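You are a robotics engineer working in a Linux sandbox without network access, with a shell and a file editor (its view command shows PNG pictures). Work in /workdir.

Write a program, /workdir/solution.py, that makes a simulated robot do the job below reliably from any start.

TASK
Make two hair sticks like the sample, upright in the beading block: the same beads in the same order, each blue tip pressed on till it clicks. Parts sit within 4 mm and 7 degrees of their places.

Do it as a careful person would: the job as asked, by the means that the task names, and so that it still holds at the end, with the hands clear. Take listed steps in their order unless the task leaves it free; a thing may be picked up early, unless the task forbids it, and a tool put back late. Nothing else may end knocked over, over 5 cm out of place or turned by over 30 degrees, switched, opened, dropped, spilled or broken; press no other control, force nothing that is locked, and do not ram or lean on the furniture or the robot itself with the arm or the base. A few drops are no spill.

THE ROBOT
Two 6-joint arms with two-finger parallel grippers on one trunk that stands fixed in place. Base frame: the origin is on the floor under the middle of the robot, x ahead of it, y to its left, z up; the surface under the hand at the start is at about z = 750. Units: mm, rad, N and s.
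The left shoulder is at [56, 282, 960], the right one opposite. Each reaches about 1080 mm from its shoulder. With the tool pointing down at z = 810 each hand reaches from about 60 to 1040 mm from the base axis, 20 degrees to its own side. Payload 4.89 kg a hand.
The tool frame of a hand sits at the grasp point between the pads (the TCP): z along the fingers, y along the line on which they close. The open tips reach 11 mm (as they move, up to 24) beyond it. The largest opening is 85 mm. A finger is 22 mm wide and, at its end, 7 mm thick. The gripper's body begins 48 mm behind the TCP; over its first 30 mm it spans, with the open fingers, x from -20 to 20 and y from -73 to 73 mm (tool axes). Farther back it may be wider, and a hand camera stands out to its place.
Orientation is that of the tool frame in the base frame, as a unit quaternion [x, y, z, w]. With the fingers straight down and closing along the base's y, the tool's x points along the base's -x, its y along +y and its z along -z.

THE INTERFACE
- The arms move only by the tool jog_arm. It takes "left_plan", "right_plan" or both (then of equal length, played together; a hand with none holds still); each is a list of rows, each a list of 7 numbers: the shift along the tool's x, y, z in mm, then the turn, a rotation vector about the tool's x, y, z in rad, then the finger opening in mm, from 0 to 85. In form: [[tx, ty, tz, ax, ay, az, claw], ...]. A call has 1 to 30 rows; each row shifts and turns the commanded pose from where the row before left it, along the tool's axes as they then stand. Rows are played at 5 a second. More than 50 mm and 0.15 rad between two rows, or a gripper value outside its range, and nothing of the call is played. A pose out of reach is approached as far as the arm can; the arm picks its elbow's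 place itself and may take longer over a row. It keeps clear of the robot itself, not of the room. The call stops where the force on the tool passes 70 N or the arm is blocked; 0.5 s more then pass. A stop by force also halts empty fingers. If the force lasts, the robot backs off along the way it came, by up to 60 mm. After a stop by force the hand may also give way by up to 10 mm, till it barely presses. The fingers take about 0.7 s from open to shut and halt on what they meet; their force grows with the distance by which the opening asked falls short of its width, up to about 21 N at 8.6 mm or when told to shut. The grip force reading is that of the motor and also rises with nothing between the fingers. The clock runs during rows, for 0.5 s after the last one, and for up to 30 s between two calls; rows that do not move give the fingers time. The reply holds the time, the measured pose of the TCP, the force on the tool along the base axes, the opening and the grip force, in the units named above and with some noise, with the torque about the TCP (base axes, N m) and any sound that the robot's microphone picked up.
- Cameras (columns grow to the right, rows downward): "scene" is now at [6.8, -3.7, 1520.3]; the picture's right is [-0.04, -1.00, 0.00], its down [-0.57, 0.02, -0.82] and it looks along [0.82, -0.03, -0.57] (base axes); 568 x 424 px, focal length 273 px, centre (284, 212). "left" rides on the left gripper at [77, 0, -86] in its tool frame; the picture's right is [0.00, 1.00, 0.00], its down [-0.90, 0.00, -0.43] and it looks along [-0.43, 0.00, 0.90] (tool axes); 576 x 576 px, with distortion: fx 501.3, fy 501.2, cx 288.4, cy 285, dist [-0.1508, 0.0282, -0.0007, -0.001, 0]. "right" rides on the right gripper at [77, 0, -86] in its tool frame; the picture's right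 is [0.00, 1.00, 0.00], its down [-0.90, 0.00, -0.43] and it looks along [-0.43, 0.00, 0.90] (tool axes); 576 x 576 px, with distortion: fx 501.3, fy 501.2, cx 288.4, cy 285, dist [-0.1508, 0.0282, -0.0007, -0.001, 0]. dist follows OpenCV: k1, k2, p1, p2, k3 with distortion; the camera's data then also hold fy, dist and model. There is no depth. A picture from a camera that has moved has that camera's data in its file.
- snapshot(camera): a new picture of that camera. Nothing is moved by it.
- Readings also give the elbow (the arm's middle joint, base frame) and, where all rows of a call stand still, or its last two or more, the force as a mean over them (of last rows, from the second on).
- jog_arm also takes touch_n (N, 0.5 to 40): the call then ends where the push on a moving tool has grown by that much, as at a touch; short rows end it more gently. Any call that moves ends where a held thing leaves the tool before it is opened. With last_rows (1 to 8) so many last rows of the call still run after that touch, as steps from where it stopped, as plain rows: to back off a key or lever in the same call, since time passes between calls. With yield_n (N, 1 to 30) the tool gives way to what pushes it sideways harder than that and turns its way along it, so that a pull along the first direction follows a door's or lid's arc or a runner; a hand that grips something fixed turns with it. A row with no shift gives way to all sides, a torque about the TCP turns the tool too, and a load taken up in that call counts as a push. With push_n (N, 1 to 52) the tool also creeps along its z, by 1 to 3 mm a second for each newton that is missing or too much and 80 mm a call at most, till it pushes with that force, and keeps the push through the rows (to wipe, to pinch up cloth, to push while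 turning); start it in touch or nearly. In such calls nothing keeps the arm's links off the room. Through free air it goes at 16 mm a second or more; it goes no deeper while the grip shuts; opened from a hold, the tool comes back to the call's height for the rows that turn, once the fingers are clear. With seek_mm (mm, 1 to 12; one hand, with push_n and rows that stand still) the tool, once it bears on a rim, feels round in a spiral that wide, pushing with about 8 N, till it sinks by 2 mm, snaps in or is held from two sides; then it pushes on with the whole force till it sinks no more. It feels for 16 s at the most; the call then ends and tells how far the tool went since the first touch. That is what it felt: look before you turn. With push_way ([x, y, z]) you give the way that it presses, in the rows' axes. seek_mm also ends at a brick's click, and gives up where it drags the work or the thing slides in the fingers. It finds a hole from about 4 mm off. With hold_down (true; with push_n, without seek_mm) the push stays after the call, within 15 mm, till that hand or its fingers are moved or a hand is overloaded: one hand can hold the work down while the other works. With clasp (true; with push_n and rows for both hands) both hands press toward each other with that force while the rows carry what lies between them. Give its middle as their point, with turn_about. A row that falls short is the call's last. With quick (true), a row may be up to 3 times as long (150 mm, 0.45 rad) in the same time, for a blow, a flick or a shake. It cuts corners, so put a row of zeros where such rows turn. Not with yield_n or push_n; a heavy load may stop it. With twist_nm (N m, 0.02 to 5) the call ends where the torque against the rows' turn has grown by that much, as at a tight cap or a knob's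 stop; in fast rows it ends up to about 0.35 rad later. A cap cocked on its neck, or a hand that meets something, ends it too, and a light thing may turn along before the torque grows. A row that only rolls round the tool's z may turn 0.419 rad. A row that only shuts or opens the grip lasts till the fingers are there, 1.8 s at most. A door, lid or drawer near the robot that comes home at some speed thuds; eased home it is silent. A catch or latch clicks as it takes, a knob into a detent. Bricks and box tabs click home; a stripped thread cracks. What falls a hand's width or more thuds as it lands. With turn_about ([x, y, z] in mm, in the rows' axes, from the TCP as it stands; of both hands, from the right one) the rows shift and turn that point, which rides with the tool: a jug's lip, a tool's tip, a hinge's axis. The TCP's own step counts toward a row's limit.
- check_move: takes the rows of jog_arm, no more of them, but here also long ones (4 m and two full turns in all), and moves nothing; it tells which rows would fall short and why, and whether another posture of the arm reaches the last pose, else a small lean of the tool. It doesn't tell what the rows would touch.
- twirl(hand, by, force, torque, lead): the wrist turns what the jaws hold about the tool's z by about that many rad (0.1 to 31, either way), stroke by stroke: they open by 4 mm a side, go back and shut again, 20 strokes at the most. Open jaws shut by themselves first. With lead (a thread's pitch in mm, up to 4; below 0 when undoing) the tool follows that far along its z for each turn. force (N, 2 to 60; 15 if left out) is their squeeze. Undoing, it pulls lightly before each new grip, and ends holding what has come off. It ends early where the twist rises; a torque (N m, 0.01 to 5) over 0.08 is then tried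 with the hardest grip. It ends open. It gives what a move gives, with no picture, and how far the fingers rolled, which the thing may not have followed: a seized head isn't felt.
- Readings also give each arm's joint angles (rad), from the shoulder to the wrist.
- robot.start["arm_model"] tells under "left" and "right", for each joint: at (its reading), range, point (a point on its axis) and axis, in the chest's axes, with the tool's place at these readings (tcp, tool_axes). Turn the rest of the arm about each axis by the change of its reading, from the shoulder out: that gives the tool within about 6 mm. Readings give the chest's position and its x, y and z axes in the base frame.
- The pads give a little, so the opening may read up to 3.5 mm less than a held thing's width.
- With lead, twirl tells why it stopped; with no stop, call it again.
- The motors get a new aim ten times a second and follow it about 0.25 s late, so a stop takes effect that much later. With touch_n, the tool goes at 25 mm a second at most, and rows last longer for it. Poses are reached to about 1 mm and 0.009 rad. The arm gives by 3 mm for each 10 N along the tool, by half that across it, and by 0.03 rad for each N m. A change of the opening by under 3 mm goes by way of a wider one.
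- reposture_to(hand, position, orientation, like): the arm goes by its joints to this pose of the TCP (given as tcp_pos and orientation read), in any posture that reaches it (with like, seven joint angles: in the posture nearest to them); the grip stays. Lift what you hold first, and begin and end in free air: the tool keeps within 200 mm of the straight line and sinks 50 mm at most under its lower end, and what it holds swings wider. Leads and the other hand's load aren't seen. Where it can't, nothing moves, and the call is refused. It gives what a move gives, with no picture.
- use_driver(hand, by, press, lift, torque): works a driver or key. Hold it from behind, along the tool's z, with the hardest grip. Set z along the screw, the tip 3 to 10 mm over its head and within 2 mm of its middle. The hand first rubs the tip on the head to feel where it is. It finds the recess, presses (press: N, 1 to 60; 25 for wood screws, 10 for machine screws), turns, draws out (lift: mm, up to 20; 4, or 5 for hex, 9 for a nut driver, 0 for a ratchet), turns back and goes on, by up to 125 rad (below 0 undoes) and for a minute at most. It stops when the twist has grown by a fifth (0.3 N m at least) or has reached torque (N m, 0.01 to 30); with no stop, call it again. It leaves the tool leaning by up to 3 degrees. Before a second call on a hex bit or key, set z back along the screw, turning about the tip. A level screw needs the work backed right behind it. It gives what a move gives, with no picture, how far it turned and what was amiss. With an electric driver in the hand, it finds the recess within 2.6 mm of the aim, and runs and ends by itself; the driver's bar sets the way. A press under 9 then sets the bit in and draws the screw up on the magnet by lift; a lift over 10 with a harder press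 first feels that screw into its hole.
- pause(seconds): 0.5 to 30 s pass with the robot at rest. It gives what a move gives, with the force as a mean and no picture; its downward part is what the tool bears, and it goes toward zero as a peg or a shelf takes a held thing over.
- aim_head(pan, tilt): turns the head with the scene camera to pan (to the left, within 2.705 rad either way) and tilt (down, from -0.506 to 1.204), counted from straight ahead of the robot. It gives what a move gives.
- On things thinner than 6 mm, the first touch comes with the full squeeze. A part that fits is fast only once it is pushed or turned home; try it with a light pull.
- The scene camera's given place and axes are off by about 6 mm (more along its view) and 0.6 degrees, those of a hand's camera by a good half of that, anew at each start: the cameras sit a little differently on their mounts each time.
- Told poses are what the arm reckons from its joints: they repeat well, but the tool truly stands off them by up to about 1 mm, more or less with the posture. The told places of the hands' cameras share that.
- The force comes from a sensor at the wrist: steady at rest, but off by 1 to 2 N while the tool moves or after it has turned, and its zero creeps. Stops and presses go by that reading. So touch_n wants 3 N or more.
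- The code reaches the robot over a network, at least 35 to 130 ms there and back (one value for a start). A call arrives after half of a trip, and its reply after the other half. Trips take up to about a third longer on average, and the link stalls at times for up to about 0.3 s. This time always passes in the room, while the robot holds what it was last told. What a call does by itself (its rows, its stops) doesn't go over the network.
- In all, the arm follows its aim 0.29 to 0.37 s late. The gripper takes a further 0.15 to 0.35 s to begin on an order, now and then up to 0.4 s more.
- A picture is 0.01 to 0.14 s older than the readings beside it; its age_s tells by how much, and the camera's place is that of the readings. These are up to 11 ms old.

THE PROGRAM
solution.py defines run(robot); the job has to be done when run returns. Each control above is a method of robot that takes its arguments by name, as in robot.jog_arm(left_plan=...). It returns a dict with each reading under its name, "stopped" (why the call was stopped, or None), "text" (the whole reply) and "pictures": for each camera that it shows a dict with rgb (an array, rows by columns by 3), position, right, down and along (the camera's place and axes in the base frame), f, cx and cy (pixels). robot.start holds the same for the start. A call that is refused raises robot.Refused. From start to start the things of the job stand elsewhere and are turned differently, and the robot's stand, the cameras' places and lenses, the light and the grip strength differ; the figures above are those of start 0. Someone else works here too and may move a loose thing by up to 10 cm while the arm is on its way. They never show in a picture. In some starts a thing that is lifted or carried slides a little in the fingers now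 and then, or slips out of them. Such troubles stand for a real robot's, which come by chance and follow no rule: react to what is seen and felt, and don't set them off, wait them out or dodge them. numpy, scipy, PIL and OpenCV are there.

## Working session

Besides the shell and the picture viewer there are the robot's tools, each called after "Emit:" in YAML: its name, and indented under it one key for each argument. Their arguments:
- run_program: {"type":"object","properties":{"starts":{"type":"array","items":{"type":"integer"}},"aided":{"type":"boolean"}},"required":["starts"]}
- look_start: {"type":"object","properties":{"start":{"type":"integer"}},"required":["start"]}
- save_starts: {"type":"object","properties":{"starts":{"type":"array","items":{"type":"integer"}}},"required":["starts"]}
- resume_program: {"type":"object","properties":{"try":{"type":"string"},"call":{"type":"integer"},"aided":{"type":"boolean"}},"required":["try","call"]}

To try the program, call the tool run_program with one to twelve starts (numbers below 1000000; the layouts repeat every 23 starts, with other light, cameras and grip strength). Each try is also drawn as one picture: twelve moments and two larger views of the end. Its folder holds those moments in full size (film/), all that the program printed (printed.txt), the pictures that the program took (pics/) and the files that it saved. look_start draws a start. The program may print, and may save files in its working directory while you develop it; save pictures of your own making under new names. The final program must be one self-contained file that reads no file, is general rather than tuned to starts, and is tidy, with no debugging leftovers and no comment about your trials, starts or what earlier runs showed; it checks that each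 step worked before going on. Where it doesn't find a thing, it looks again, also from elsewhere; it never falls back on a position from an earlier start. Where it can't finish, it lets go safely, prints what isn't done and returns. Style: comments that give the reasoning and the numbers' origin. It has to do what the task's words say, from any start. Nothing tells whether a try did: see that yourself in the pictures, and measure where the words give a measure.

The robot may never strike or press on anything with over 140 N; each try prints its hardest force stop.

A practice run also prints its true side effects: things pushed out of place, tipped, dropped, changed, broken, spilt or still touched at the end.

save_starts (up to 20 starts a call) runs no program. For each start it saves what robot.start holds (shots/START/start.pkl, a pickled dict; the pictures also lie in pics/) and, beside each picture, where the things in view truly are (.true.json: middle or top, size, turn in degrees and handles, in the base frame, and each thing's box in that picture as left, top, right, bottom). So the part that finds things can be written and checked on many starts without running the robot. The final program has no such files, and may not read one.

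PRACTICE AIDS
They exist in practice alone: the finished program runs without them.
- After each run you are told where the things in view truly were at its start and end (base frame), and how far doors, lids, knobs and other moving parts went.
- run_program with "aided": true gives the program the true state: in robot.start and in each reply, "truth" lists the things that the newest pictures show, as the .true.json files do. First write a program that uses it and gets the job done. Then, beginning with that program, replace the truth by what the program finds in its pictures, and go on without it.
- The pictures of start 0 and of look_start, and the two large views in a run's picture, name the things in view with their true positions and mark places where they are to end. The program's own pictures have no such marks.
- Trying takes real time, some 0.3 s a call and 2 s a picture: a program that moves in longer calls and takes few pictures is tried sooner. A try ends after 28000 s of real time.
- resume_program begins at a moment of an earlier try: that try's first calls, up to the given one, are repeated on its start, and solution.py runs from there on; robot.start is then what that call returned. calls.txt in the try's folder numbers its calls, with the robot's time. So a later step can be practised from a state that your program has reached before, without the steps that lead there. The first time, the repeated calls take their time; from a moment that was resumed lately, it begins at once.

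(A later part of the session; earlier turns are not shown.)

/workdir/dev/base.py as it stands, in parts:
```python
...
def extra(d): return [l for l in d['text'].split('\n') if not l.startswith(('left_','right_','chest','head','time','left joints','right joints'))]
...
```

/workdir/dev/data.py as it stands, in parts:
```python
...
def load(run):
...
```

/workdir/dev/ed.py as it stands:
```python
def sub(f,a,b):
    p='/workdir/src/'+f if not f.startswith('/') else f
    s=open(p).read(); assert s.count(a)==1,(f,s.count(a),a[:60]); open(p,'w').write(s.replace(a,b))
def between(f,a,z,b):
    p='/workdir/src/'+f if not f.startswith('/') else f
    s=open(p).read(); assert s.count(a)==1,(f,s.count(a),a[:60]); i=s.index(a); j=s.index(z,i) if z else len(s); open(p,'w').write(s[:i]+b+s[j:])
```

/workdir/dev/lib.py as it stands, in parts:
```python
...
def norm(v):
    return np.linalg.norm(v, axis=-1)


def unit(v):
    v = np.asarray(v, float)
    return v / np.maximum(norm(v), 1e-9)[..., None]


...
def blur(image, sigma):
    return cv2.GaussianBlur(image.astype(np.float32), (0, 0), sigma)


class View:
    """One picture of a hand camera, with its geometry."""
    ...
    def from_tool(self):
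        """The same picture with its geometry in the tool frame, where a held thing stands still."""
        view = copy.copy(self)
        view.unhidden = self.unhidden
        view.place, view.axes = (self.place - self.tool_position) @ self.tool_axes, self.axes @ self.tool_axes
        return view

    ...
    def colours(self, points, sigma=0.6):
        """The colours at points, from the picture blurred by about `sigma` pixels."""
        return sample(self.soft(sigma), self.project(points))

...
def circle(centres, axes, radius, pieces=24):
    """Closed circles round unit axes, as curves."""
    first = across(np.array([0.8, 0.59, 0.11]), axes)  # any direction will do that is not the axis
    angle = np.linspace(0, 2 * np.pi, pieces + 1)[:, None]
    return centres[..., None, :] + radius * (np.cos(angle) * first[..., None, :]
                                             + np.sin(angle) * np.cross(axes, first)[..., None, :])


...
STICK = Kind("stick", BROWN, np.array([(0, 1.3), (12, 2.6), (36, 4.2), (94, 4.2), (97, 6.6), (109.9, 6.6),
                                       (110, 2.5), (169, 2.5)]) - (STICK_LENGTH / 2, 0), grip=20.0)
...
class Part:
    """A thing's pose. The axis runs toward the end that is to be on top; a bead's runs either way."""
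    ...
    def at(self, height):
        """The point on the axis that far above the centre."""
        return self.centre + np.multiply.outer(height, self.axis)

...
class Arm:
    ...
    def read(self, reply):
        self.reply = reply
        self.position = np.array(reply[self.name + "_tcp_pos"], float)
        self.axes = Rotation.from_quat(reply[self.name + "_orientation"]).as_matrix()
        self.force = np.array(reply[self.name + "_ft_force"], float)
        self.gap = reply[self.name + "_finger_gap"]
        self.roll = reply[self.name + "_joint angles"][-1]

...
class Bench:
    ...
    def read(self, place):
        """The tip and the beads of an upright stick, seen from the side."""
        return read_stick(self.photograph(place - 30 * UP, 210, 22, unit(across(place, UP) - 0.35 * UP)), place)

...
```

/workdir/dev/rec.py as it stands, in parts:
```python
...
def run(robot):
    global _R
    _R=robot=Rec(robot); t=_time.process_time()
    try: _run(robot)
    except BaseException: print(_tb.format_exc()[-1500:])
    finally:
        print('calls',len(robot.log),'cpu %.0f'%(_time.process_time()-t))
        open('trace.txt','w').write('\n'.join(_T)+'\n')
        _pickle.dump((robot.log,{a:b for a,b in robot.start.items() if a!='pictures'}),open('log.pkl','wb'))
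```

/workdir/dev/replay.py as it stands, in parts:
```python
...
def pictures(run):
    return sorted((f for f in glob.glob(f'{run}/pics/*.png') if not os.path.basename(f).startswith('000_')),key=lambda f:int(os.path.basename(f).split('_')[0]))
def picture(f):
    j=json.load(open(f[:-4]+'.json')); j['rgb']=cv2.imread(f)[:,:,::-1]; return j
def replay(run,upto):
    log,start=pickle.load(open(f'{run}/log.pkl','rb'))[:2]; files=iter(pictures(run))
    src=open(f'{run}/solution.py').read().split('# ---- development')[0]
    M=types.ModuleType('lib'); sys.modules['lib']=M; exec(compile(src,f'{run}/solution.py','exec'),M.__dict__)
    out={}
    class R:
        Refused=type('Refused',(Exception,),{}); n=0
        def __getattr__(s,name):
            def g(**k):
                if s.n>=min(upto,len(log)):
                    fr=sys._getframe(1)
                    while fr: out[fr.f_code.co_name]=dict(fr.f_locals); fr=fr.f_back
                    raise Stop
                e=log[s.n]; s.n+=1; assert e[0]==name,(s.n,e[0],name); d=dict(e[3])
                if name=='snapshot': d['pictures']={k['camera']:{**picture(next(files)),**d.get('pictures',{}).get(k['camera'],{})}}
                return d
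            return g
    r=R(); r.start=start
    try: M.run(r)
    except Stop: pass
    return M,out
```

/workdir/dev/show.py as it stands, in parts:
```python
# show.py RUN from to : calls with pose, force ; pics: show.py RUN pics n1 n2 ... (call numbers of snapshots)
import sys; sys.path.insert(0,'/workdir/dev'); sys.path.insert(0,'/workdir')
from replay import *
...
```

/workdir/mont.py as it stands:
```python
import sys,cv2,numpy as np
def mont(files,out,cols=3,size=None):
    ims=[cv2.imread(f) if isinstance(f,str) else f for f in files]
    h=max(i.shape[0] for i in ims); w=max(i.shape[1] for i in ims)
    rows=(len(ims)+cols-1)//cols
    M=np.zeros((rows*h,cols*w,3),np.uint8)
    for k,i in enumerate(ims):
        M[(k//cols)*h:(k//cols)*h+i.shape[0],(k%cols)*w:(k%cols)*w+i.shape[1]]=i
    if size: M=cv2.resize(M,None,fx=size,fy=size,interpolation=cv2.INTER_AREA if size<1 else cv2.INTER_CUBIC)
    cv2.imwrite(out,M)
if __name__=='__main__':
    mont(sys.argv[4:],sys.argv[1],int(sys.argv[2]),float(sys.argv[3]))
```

View /tmp/m.png

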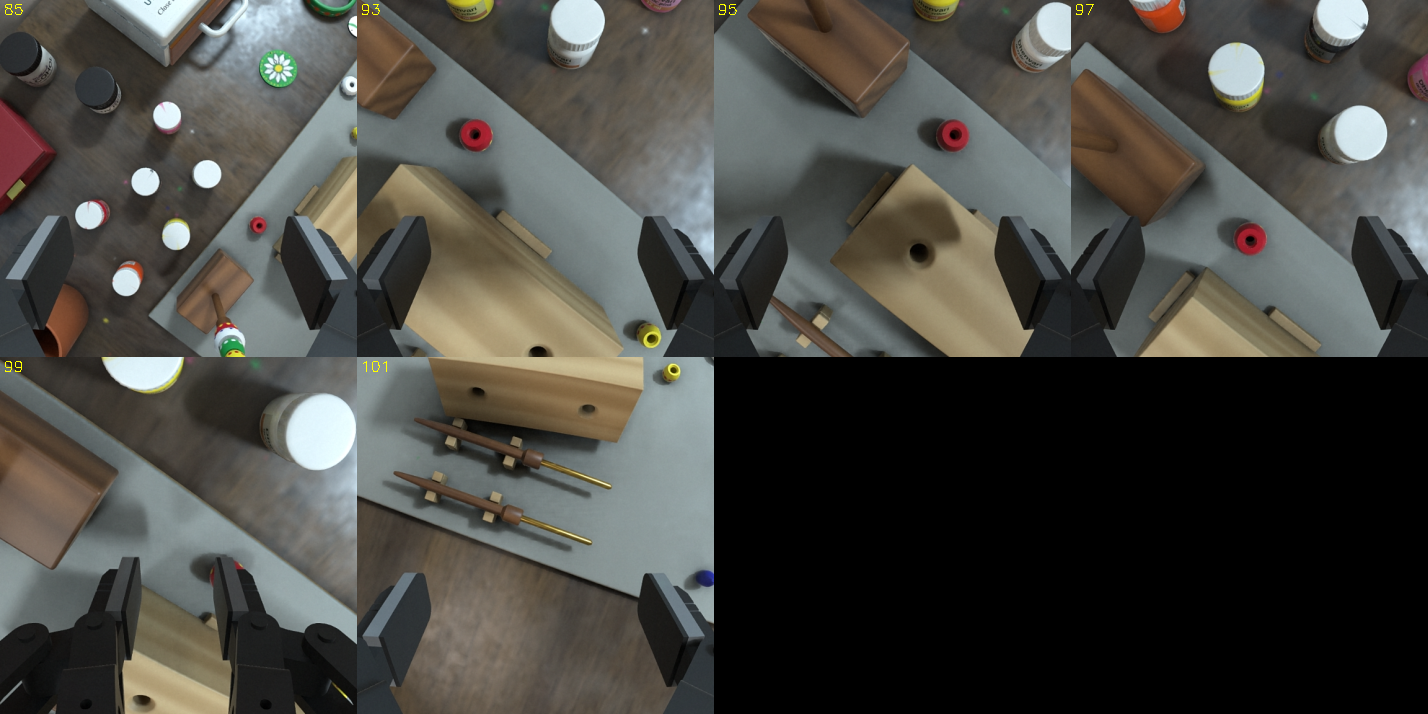

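```bash
cd /workdir && python3 dev/show.py 011_start9 106 132 | cut -c1-220; python3 dev/show.py 011_start9 pics 0.66 107 117 119 122 145 147 148 161
```

```text
106 242 pick/travel l 23 [692.2, 66.6, 824.7] F [-2.9, 0.8, -0.6] gap 24.8  
107 snap left
108 244 pick/line l 8 [692.3, 66.8, 793.6] F [-0.2, 0.5, 0.3] gap 24.8  
109 246 pick/line l 5 [692.4, 65.9, 788.7] F [0.5, -0.3, -0.3] gap 24.8  
110 248 set_claw/settle l 2 [692.4, 65.9, 788.7] F [0.7, -0.4, -0.2] gap 13.1  
111 249 pick/line l 4 [692.9, 65.8, 824.1] F [0.3, -0.1, -1.4] gap 13.1  
112 255 line_up/travel l 22 [793.0, 61.6, 942.3] F [2.0, -1.2, -1.2] gap 13.1  
113 snap left
114 257 line_up/travel l 4 [848.4, 86.0, 941.8] F [2.3, -1.6, -2.0] gap 13.1  
115 snap left
116 259 line_up/travel l 2 [848.4, 85.9, 941.9] F [2.2, -1.3, -1.9] gap 13.1  
117 snap left
118 261 line_up/travel l 4 [793.5, 61.8, 942.2] F [3.1, -1.0, -1.6] gap 13.1  
119 snap left
120 264 line_up/line l 4 [836.2, 82.0, 948.7] F [2.1, -1.0, -2.2] gap 13.1  
121 265 line_up/line l 3 [835.8, 81.9, 940.0] F [0.5, 0.2, 1.0] gap 13.1  
122 snap left
123 269 lower/line l 13 [835.9, 82.3, 930.8] F [0.0, -0.1, 3.1] gap 13.1  
124 271 lower/line l 5 [836.1, 82.2, 951.4] F [0.0, 0.2, -1.0] gap 13.1  
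125 snap left
126 280 set_down/travel l 30 [656.6, 189.4, 838.4] F [-2.5, 0.9, -0.9] gap 13.1  
127 281 set_down/travel l 4 [652.8, 194.8, 824.6] F [-3.3, 1.7, -0.4] gap 13.1  
128 284 set_down/line l 9 [652.5, 194.8, 792.3] F [0.4, -0.4, 0.4] gap 13.1  
129 286 set_down/line l 8 [652.4, 195.1, 786.1] F [0.4, 0.0, -1.1] gap 13.1  
130 288 set_claw/settle l 2 [652.4, 195.1, 786.1] F [0.2, -0.3, -1.0] gap 24.8  
131 289 set_down/line l 2 [652.7, 194.8, 824.5] F [-0.1, -0.2, -1.3] gap 24.8  
132 291 photograph/travel l 6 [652.5, 156.5, 893.6] F [-0.2, 0.0, -1.0] gap 84.8  
```

View /tmp/m.png

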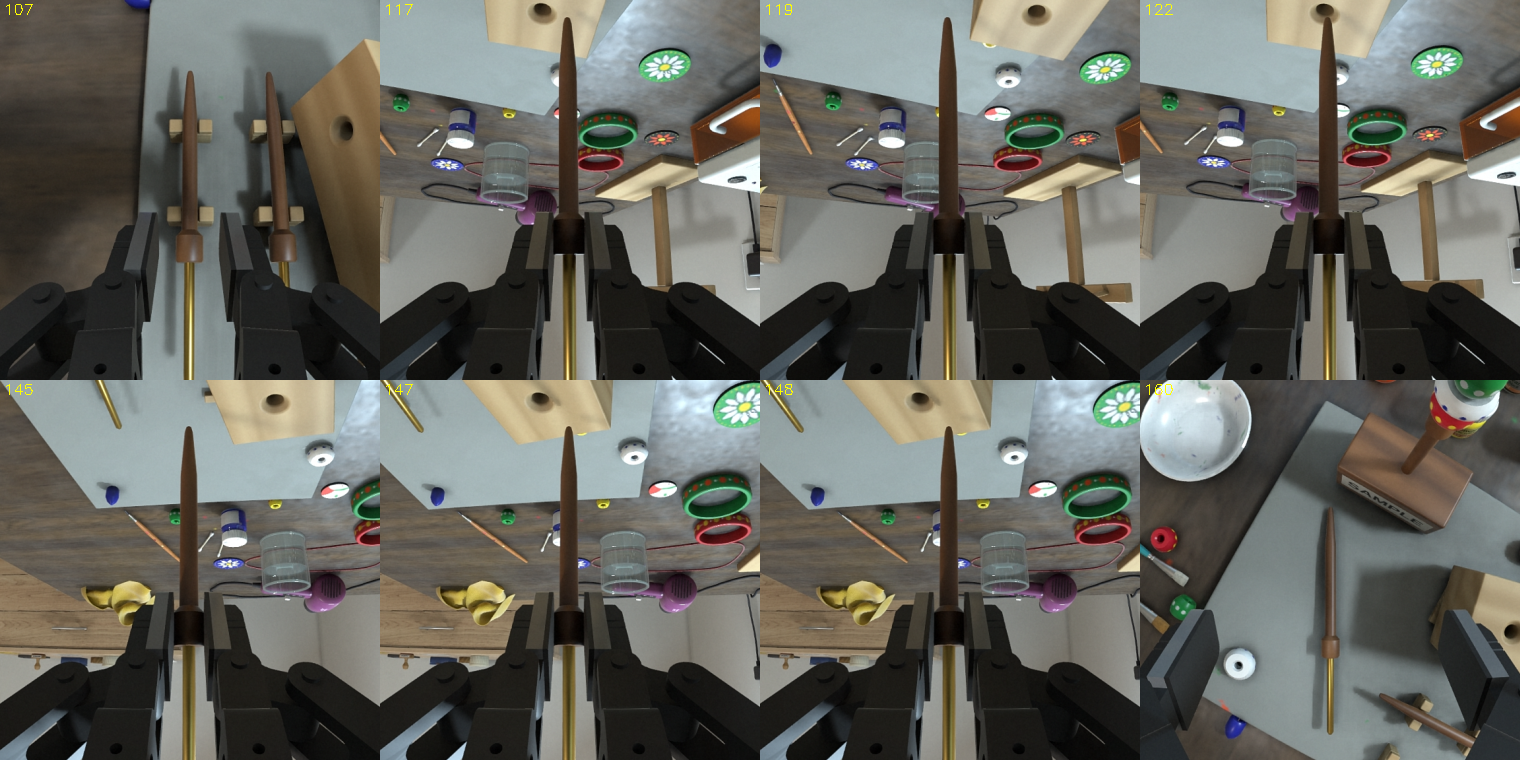

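```bash
cd /workdir && cat >> dev/replay.py <<'EOF'

def getview(S,run,n):
    """View of the snapshot at or before call n, with the mount found in that run."""
    log=pickle.load(open(run+'/log.pkl','rb')); extra=log[2] if len(log)>2 else None; log=log[0]
    snaps={k+1:f for k,f in zip([k for k,e in enumerate(log) if e[0]=='snapshot'],pictures(run))}
    n=max(k for k in snaps if k<=n); e=log[n-1]; h=e[2]['camera']; d=next(x[3] for x in log[:n][::-1] if x[0]!='snapshot' and h+'_plan' in x[2])
    if extra: m,b=extra[h]
    else:
        ms=re.findall(r'solve_mount \(\[([^\]]*)\]',open(run+'/trace.txt').read()); m=np.array(ms[h=='right'].split(),float); b=np.ones(3)
    v=S.View({**picture(snaps[n]),**e[3].get('pictures',{}).get(h,{})},types.SimpleNamespace(balance=b,mount=m,gap=d[h+'_finger_gap'],position=np.array(d[h+'_tcp_pos']),held=None))
    v.truth=e[3].get('truth'); return v
EOF
cd dev && python3 - <<'EOF'
from ed import *
sub('/workdir/dev/rec.py',"if a!='pictures'}),open","if a!='pictures'},{a.name:(a.mount,a.balance) for a in _ARMS}),open")
EOF
cat > /tmp/a.py <<'EOF'
import sys; sys.path.insert(0,'/workdir/dev'); sys.path.insert(0,'/workdir')
from replay import *
run='/workdir/runs/011_start9'
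S,fr=replay(run,30); b=fr['run']['bench']
l=pickle.load(open(run+'/log.pkl','rb')); pickle.dump((*l[:2],{a.name:(a.mount,a.balance) for a in b.arms}),open(run+'/log.pkl','wb')); print(b.arms[0].mount*[1,1,1,57,57,57])
ims=[]
for n,c,a in((117,[14.18,-0.31,32.69],[-0.743,0,-0.669]),(147,[6.35,-.17,35.11],[-.72,0,-.695]),(107,None,None),(105,None,None)):
    v=getview(S,run,n)
    if c: v=v.from_tool()
    else: c,a=[692.24,98.12,773.76],[0.01,-1,0]
    p=S.Part(S.STICK,np.array(c),S.unit(a)); side=S.unit(np.cross(p.axis,p.centre-v.place))
    s=np.arange(-8,178,.125); r=np.arange(-10,10,.125)
    im=v.colours(p.at(s-84.5)[None]+r[:,None,None]*side)
    im=np.ascontiguousarray(np.clip((im/255)**.7*255,0,255).astype(np.uint8)[:,:,::-1])
    for h in np.arange(0,170,2.):
        for sg in(1,-1): cv2.circle(im,(int((h+8)*8),int((sg*np.interp(h-84.5,*S.STICK.profile.T)+10)*8)),1,(255,0,255),-1)
    ims.append(im)
    g=S.norm(np.gradient(cv2.blur(v.colours(p.at(s-84.5)[None]+r[:,None,None]*side),(17,1)),axis=0))
    out=[]
    for h in(2,6,12,18,24,30,36,45,60,75,88,104,118,130,140):
        e=np.interp(h-84.5,*S.STICK.profile.T); col=g[:,int((h+8)*8)]
        out.append((r[np.argmax(col*(abs(r-e)<1.2))]-r[np.argmax(col*(abs(r+e)<1.2))])/2)
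    print(np.array(out))
cv2.imwrite('/tmp/m.png',np.vstack(ims))
EOF
python3 /tmp/a.py
```

```text
[ 0.45  4.44 -0.83 -0.04  0.02 -0.01]
[2.12 2.5  3.12 3.44 3.88 4.12 4.06 4.12 3.94 4.   4.   6.06 2.38 2.5  2.38]
[1.69 2.38 2.62 3.12 3.56 3.81 3.94 3.81 3.81 3.88 3.88 6.06 2.5  2.44 2.38]
[1.75 2.31 2.69 3.06 3.38 3.69 4.81 3.94 3.94 3.94 4.88 6.88 2.56 2.56 2.56]
[1.88 2.25 2.69 3.06 2.94 2.62 4.75 4.   3.94 3.94 4.69 6.75 2.   2.   2.  ]
```

View /tmp/m.png

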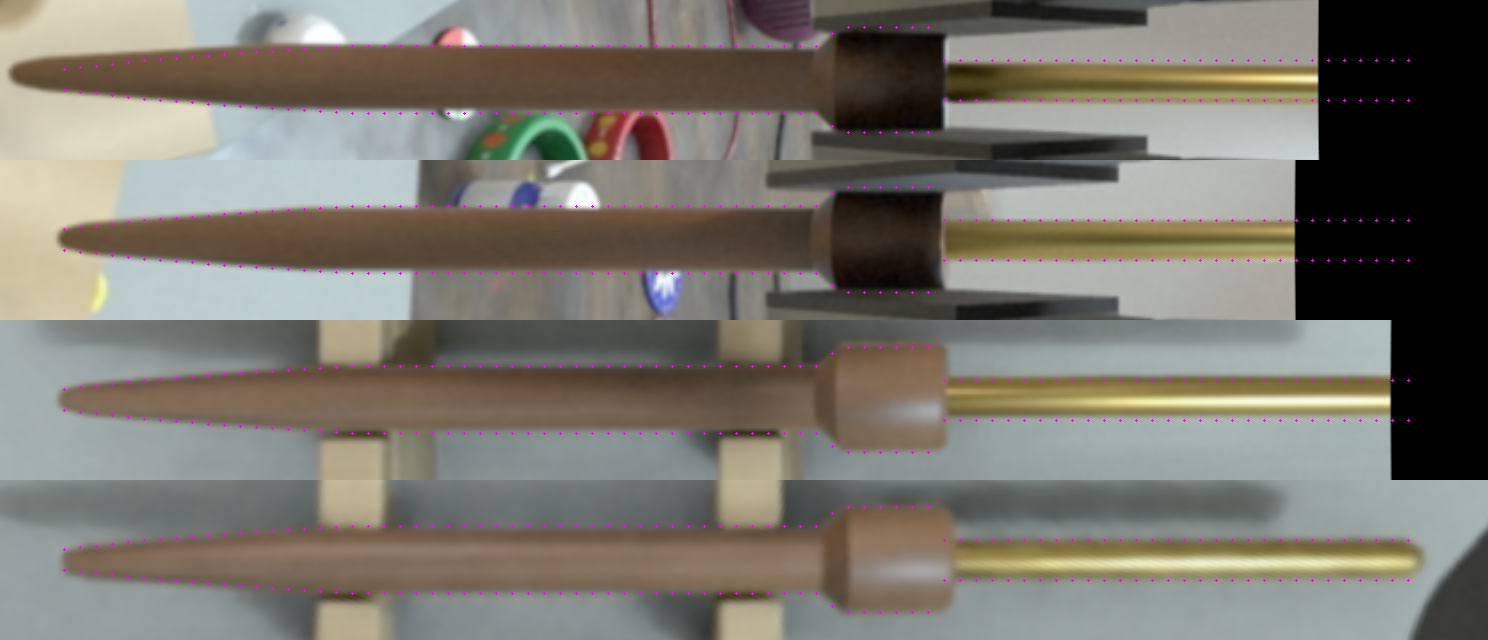

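```bash
cd /workdir && python3 - <<'EOF'
import pickle,numpy as np
from scipy.spatial.transform import Rotation as R
np.set_printoptions(precision=2,suppress=True,linewidth=200)
log,start,_=pickle.load(open('/workdir/runs/011_start9/log.pkl','rb'))
print(log[122][3]['text']); print(np.sum(log[122][2]['left_plan'],0), log[122][2].keys())
p=np.array(start['left_tcp_pos']); A=R.from_quat(start['left_orientation']).as_matrix()
for n,e in enumerate(log):
    if 'left_plan' in e[2]:
        for r in e[2]['left_plan']: p=p+A@r[:3]; A=A@R.from_rotvec(r[3:6]).as_matrix()
        if n>90 and n<150 or n%10==0: print(n+1,np.array(e[3]['left_tcp_pos'])-p,(R.from_quat(e[3]['left_orientation'])*R.from_matrix(A).inv()).as_rotvec()*57,e[3]['stopped'])
EOF
```

```text
time: 269.2
left_tcp_pos: [835.9, 82.3, 930.8]
left_orientation: [0.497, 0.762, -0.222, 0.352]
left_ft_force: [0.0, -0.1, 3.1]
left_wrist_torque: [-0.09, 0.0, -0.05]
left_finger_gap: 13.1
left_gripper_force: 40.9
left_joint angles: [0.052, 0.773, 0.0, 1.4, 2.665, 0.836, -0.911]
left_elbow: [356.1, 397.0, 1263.8]
right_tcp_pos: [459.2, -419.2, 1090.9]
right_orientation: [0.98, 0.139, 0.142, 0.02]
right_ft_force: [-0.3, -6.2, -0.4]
right_wrist_torque: [0.89, -0.14, 0.25]
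right_finger_gap: 85.1
right_gripper_force: 0.0
right_joint angles: [-0.414, -0.447, 0.0, 2.136, 1.955, 1.456, 2.459]
right_elbow: [-105.0, -340.0, 1342.9]
left joints allow a turn about the tool's z of: [2.094, -3.84]
chest position: [-0.2, 0.1, 960.0]
chest axes: [[1.0, 0.0, 0.0001], [0.0, 1.0, 0.0], [-0.0001, 0.0, 1.0]]
head pan, tilt: [0.126, 0.75]
[ 9.32 -0.52  7.78  0.    0.    0.    0.  ] dict_keys(['left_plan', 'touch_n'])
92 [-0.36  0.71  1.51] [-0.04  0.01  0.21] None
94 [-0.3   0.98  1.61] [-0.11  0.11  0.32] None
96 [-0.84  0.75  1.4 ] [-0.11  0.11  0.32] None
98 [-0.14  1.46  1.12] [ 0.   -0.17 -0.05] None
100 [-0.48  0.95  1.23] [0.05 0.05 0.23] None
102 [0.2  0.39 1.43] [-0.04 -0.07  0.2 ] None
104 [-0.14  0.23  0.83] [-0.06  0.03  0.21] None
106 [-0.32  0.85  1.14] [-0.23  0.01 -0.06] None
108 [0.18 0.92 1.04] [-0.19  0.05  0.05] None
109 [0.28 0.02 1.14] [-0.23  0.01 -0.06] None
110 [0.28 0.02 1.14] [-0.23  0.01 -0.06] None
111 [ 0.78 -0.08  0.54] [-0.19  0.05  0.05] None
112 [0.21 0.46 1.35] [-0.01 -0.03  0.3 ] None
114 [0.79 0.45 0.85] [-0.03 -0.06  0.24] None
116 [0.79 0.35 0.95] [ 0.06 -0.    0.13] None
118 [0.71 0.66 1.25] [-0.08 -0.03  0.11] None
120 [0.75 0.42 1.01] [-0.03 -0.14 -0.07] None
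121 [0.35 0.32 0.31] [-0.13 -0.2   0.04] None
123 [0.94 0.65 3.25] [-0.19 -0.29  0.07] None
124 [1.34 0.42 0.89] [-0.03 -0.14 -0.07] None
126 [ 0.61 -0.22  1.09] [-0.08  0.08  0.44] None
127 [ 0.83 -0.29  1.44] [0.05 0.08 0.37] None
128 [ 0.53 -0.29  1.14] [0.05 0.08 0.37] None
129 [0.43 0.01 0.94] [-0.04 -0.04  0.33] None
130 [0.43 0.01 0.94] [0.05 0.08 0.37] None
131 [ 0.73 -0.29  1.34] [-0.04 -0.04  0.33] None
132 [ 0.12 -0.53  1.33] [-0.14  0.16 -0.05] None
134 [ 0.6  -0.59  0.83] [-0.25  0.14 -0.08] None
136 [0.46 0.05 0.22] [-0.02 -0.07  0.1 ] None
138 [-0.33 -0.52  1.05] [ 0.04 -0.17  0.1 ] None
140 [ 0.59 -0.01  0.75] [ 0.04 -0.17  0.1 ] None
141 [ 0.59 -0.01  0.75] [ 0.04 -0.17  0.1 ] None
142 [ 0.69 -0.01  0.75] [ 0.04 -0.17  0.1 ] None
143 [0.39 0.29 0.65] [ 0.03 -0.06  0.11] None
144 [0.78 0.12 0.21] [-0.09  0.16  0.12] None
146 [0.41 0.3  0.21] [-0.09  0.16  0.12] None
149 [0.48 0.2  0.77] [0.18 0.   0.2 ] None
150 [0.48 0.1  0.87] [0.18 0.   0.2 ] None
151 [0.58 0.1  0.57] [0.18 0.   0.2 ] None
161 [-0.08  0.4   0.83] [-0.1   0.11 -0.  ] None
201 [-0.49  0.12  0.72] [-0.21 -0.03  0.28] None
211 [-0.28 -0.03  1.33] [-0.13  0.32  0.32] None
```

```bash
cd /workdir && for d in runs/00[7-9]* runs/01*; do echo $d $(stat -c %y $d/pics/000_left.png | cut -c12-19) $(stat -c %y $d/film.png | cut -c12-19) $(wc -l < $d/calls.txt) $(tail -1 $d/calls.txt); done
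```

```text
runs/007_start0 00:00:00 00:00:00 121 121 132.8 s snapshot
runs/008_start1 00:00:00 00:00:00 98 98 131.6 s snapshot
runs/008_start10 00:00:00 00:00:00 97 97 126.8 s snapshot
runs/008_start7 00:00:00 00:00:00 94 94 125.0 s snapshot
runs/009_start11 00:00:00 00:00:00 68 68 101.8 s snapshot
runs/009_start12 00:00:00 00:00:00 92 92 129.3 s snapshot
runs/009_start13 00:00:00 00:00:00 86 86 118.1 s snapshot
runs/009_start14 00:00:00 00:00:00 98 98 137.6 s snapshot
runs/009_start18 00:00:00 00:00:00 110 110 138.6 s snapshot
runs/009_start19 00:00:00 00:00:00 104 104 134.2 s snapshot
runs/009_start21 00:00:00 00:00:00 98 98 133.1 s snapshot
runs/009_start9 00:00:00 00:00:00 109 109 143.0 s snapshot
runs/010_start9 00:00:00 00:00:00 257 257 481.5 s snapshot
runs/011_start0 00:00:00 00:00:00 91 91 191.0 s snapshot
runs/011_start9 00:00:00 00:00:00 216 216 463.7 s snapshot
```

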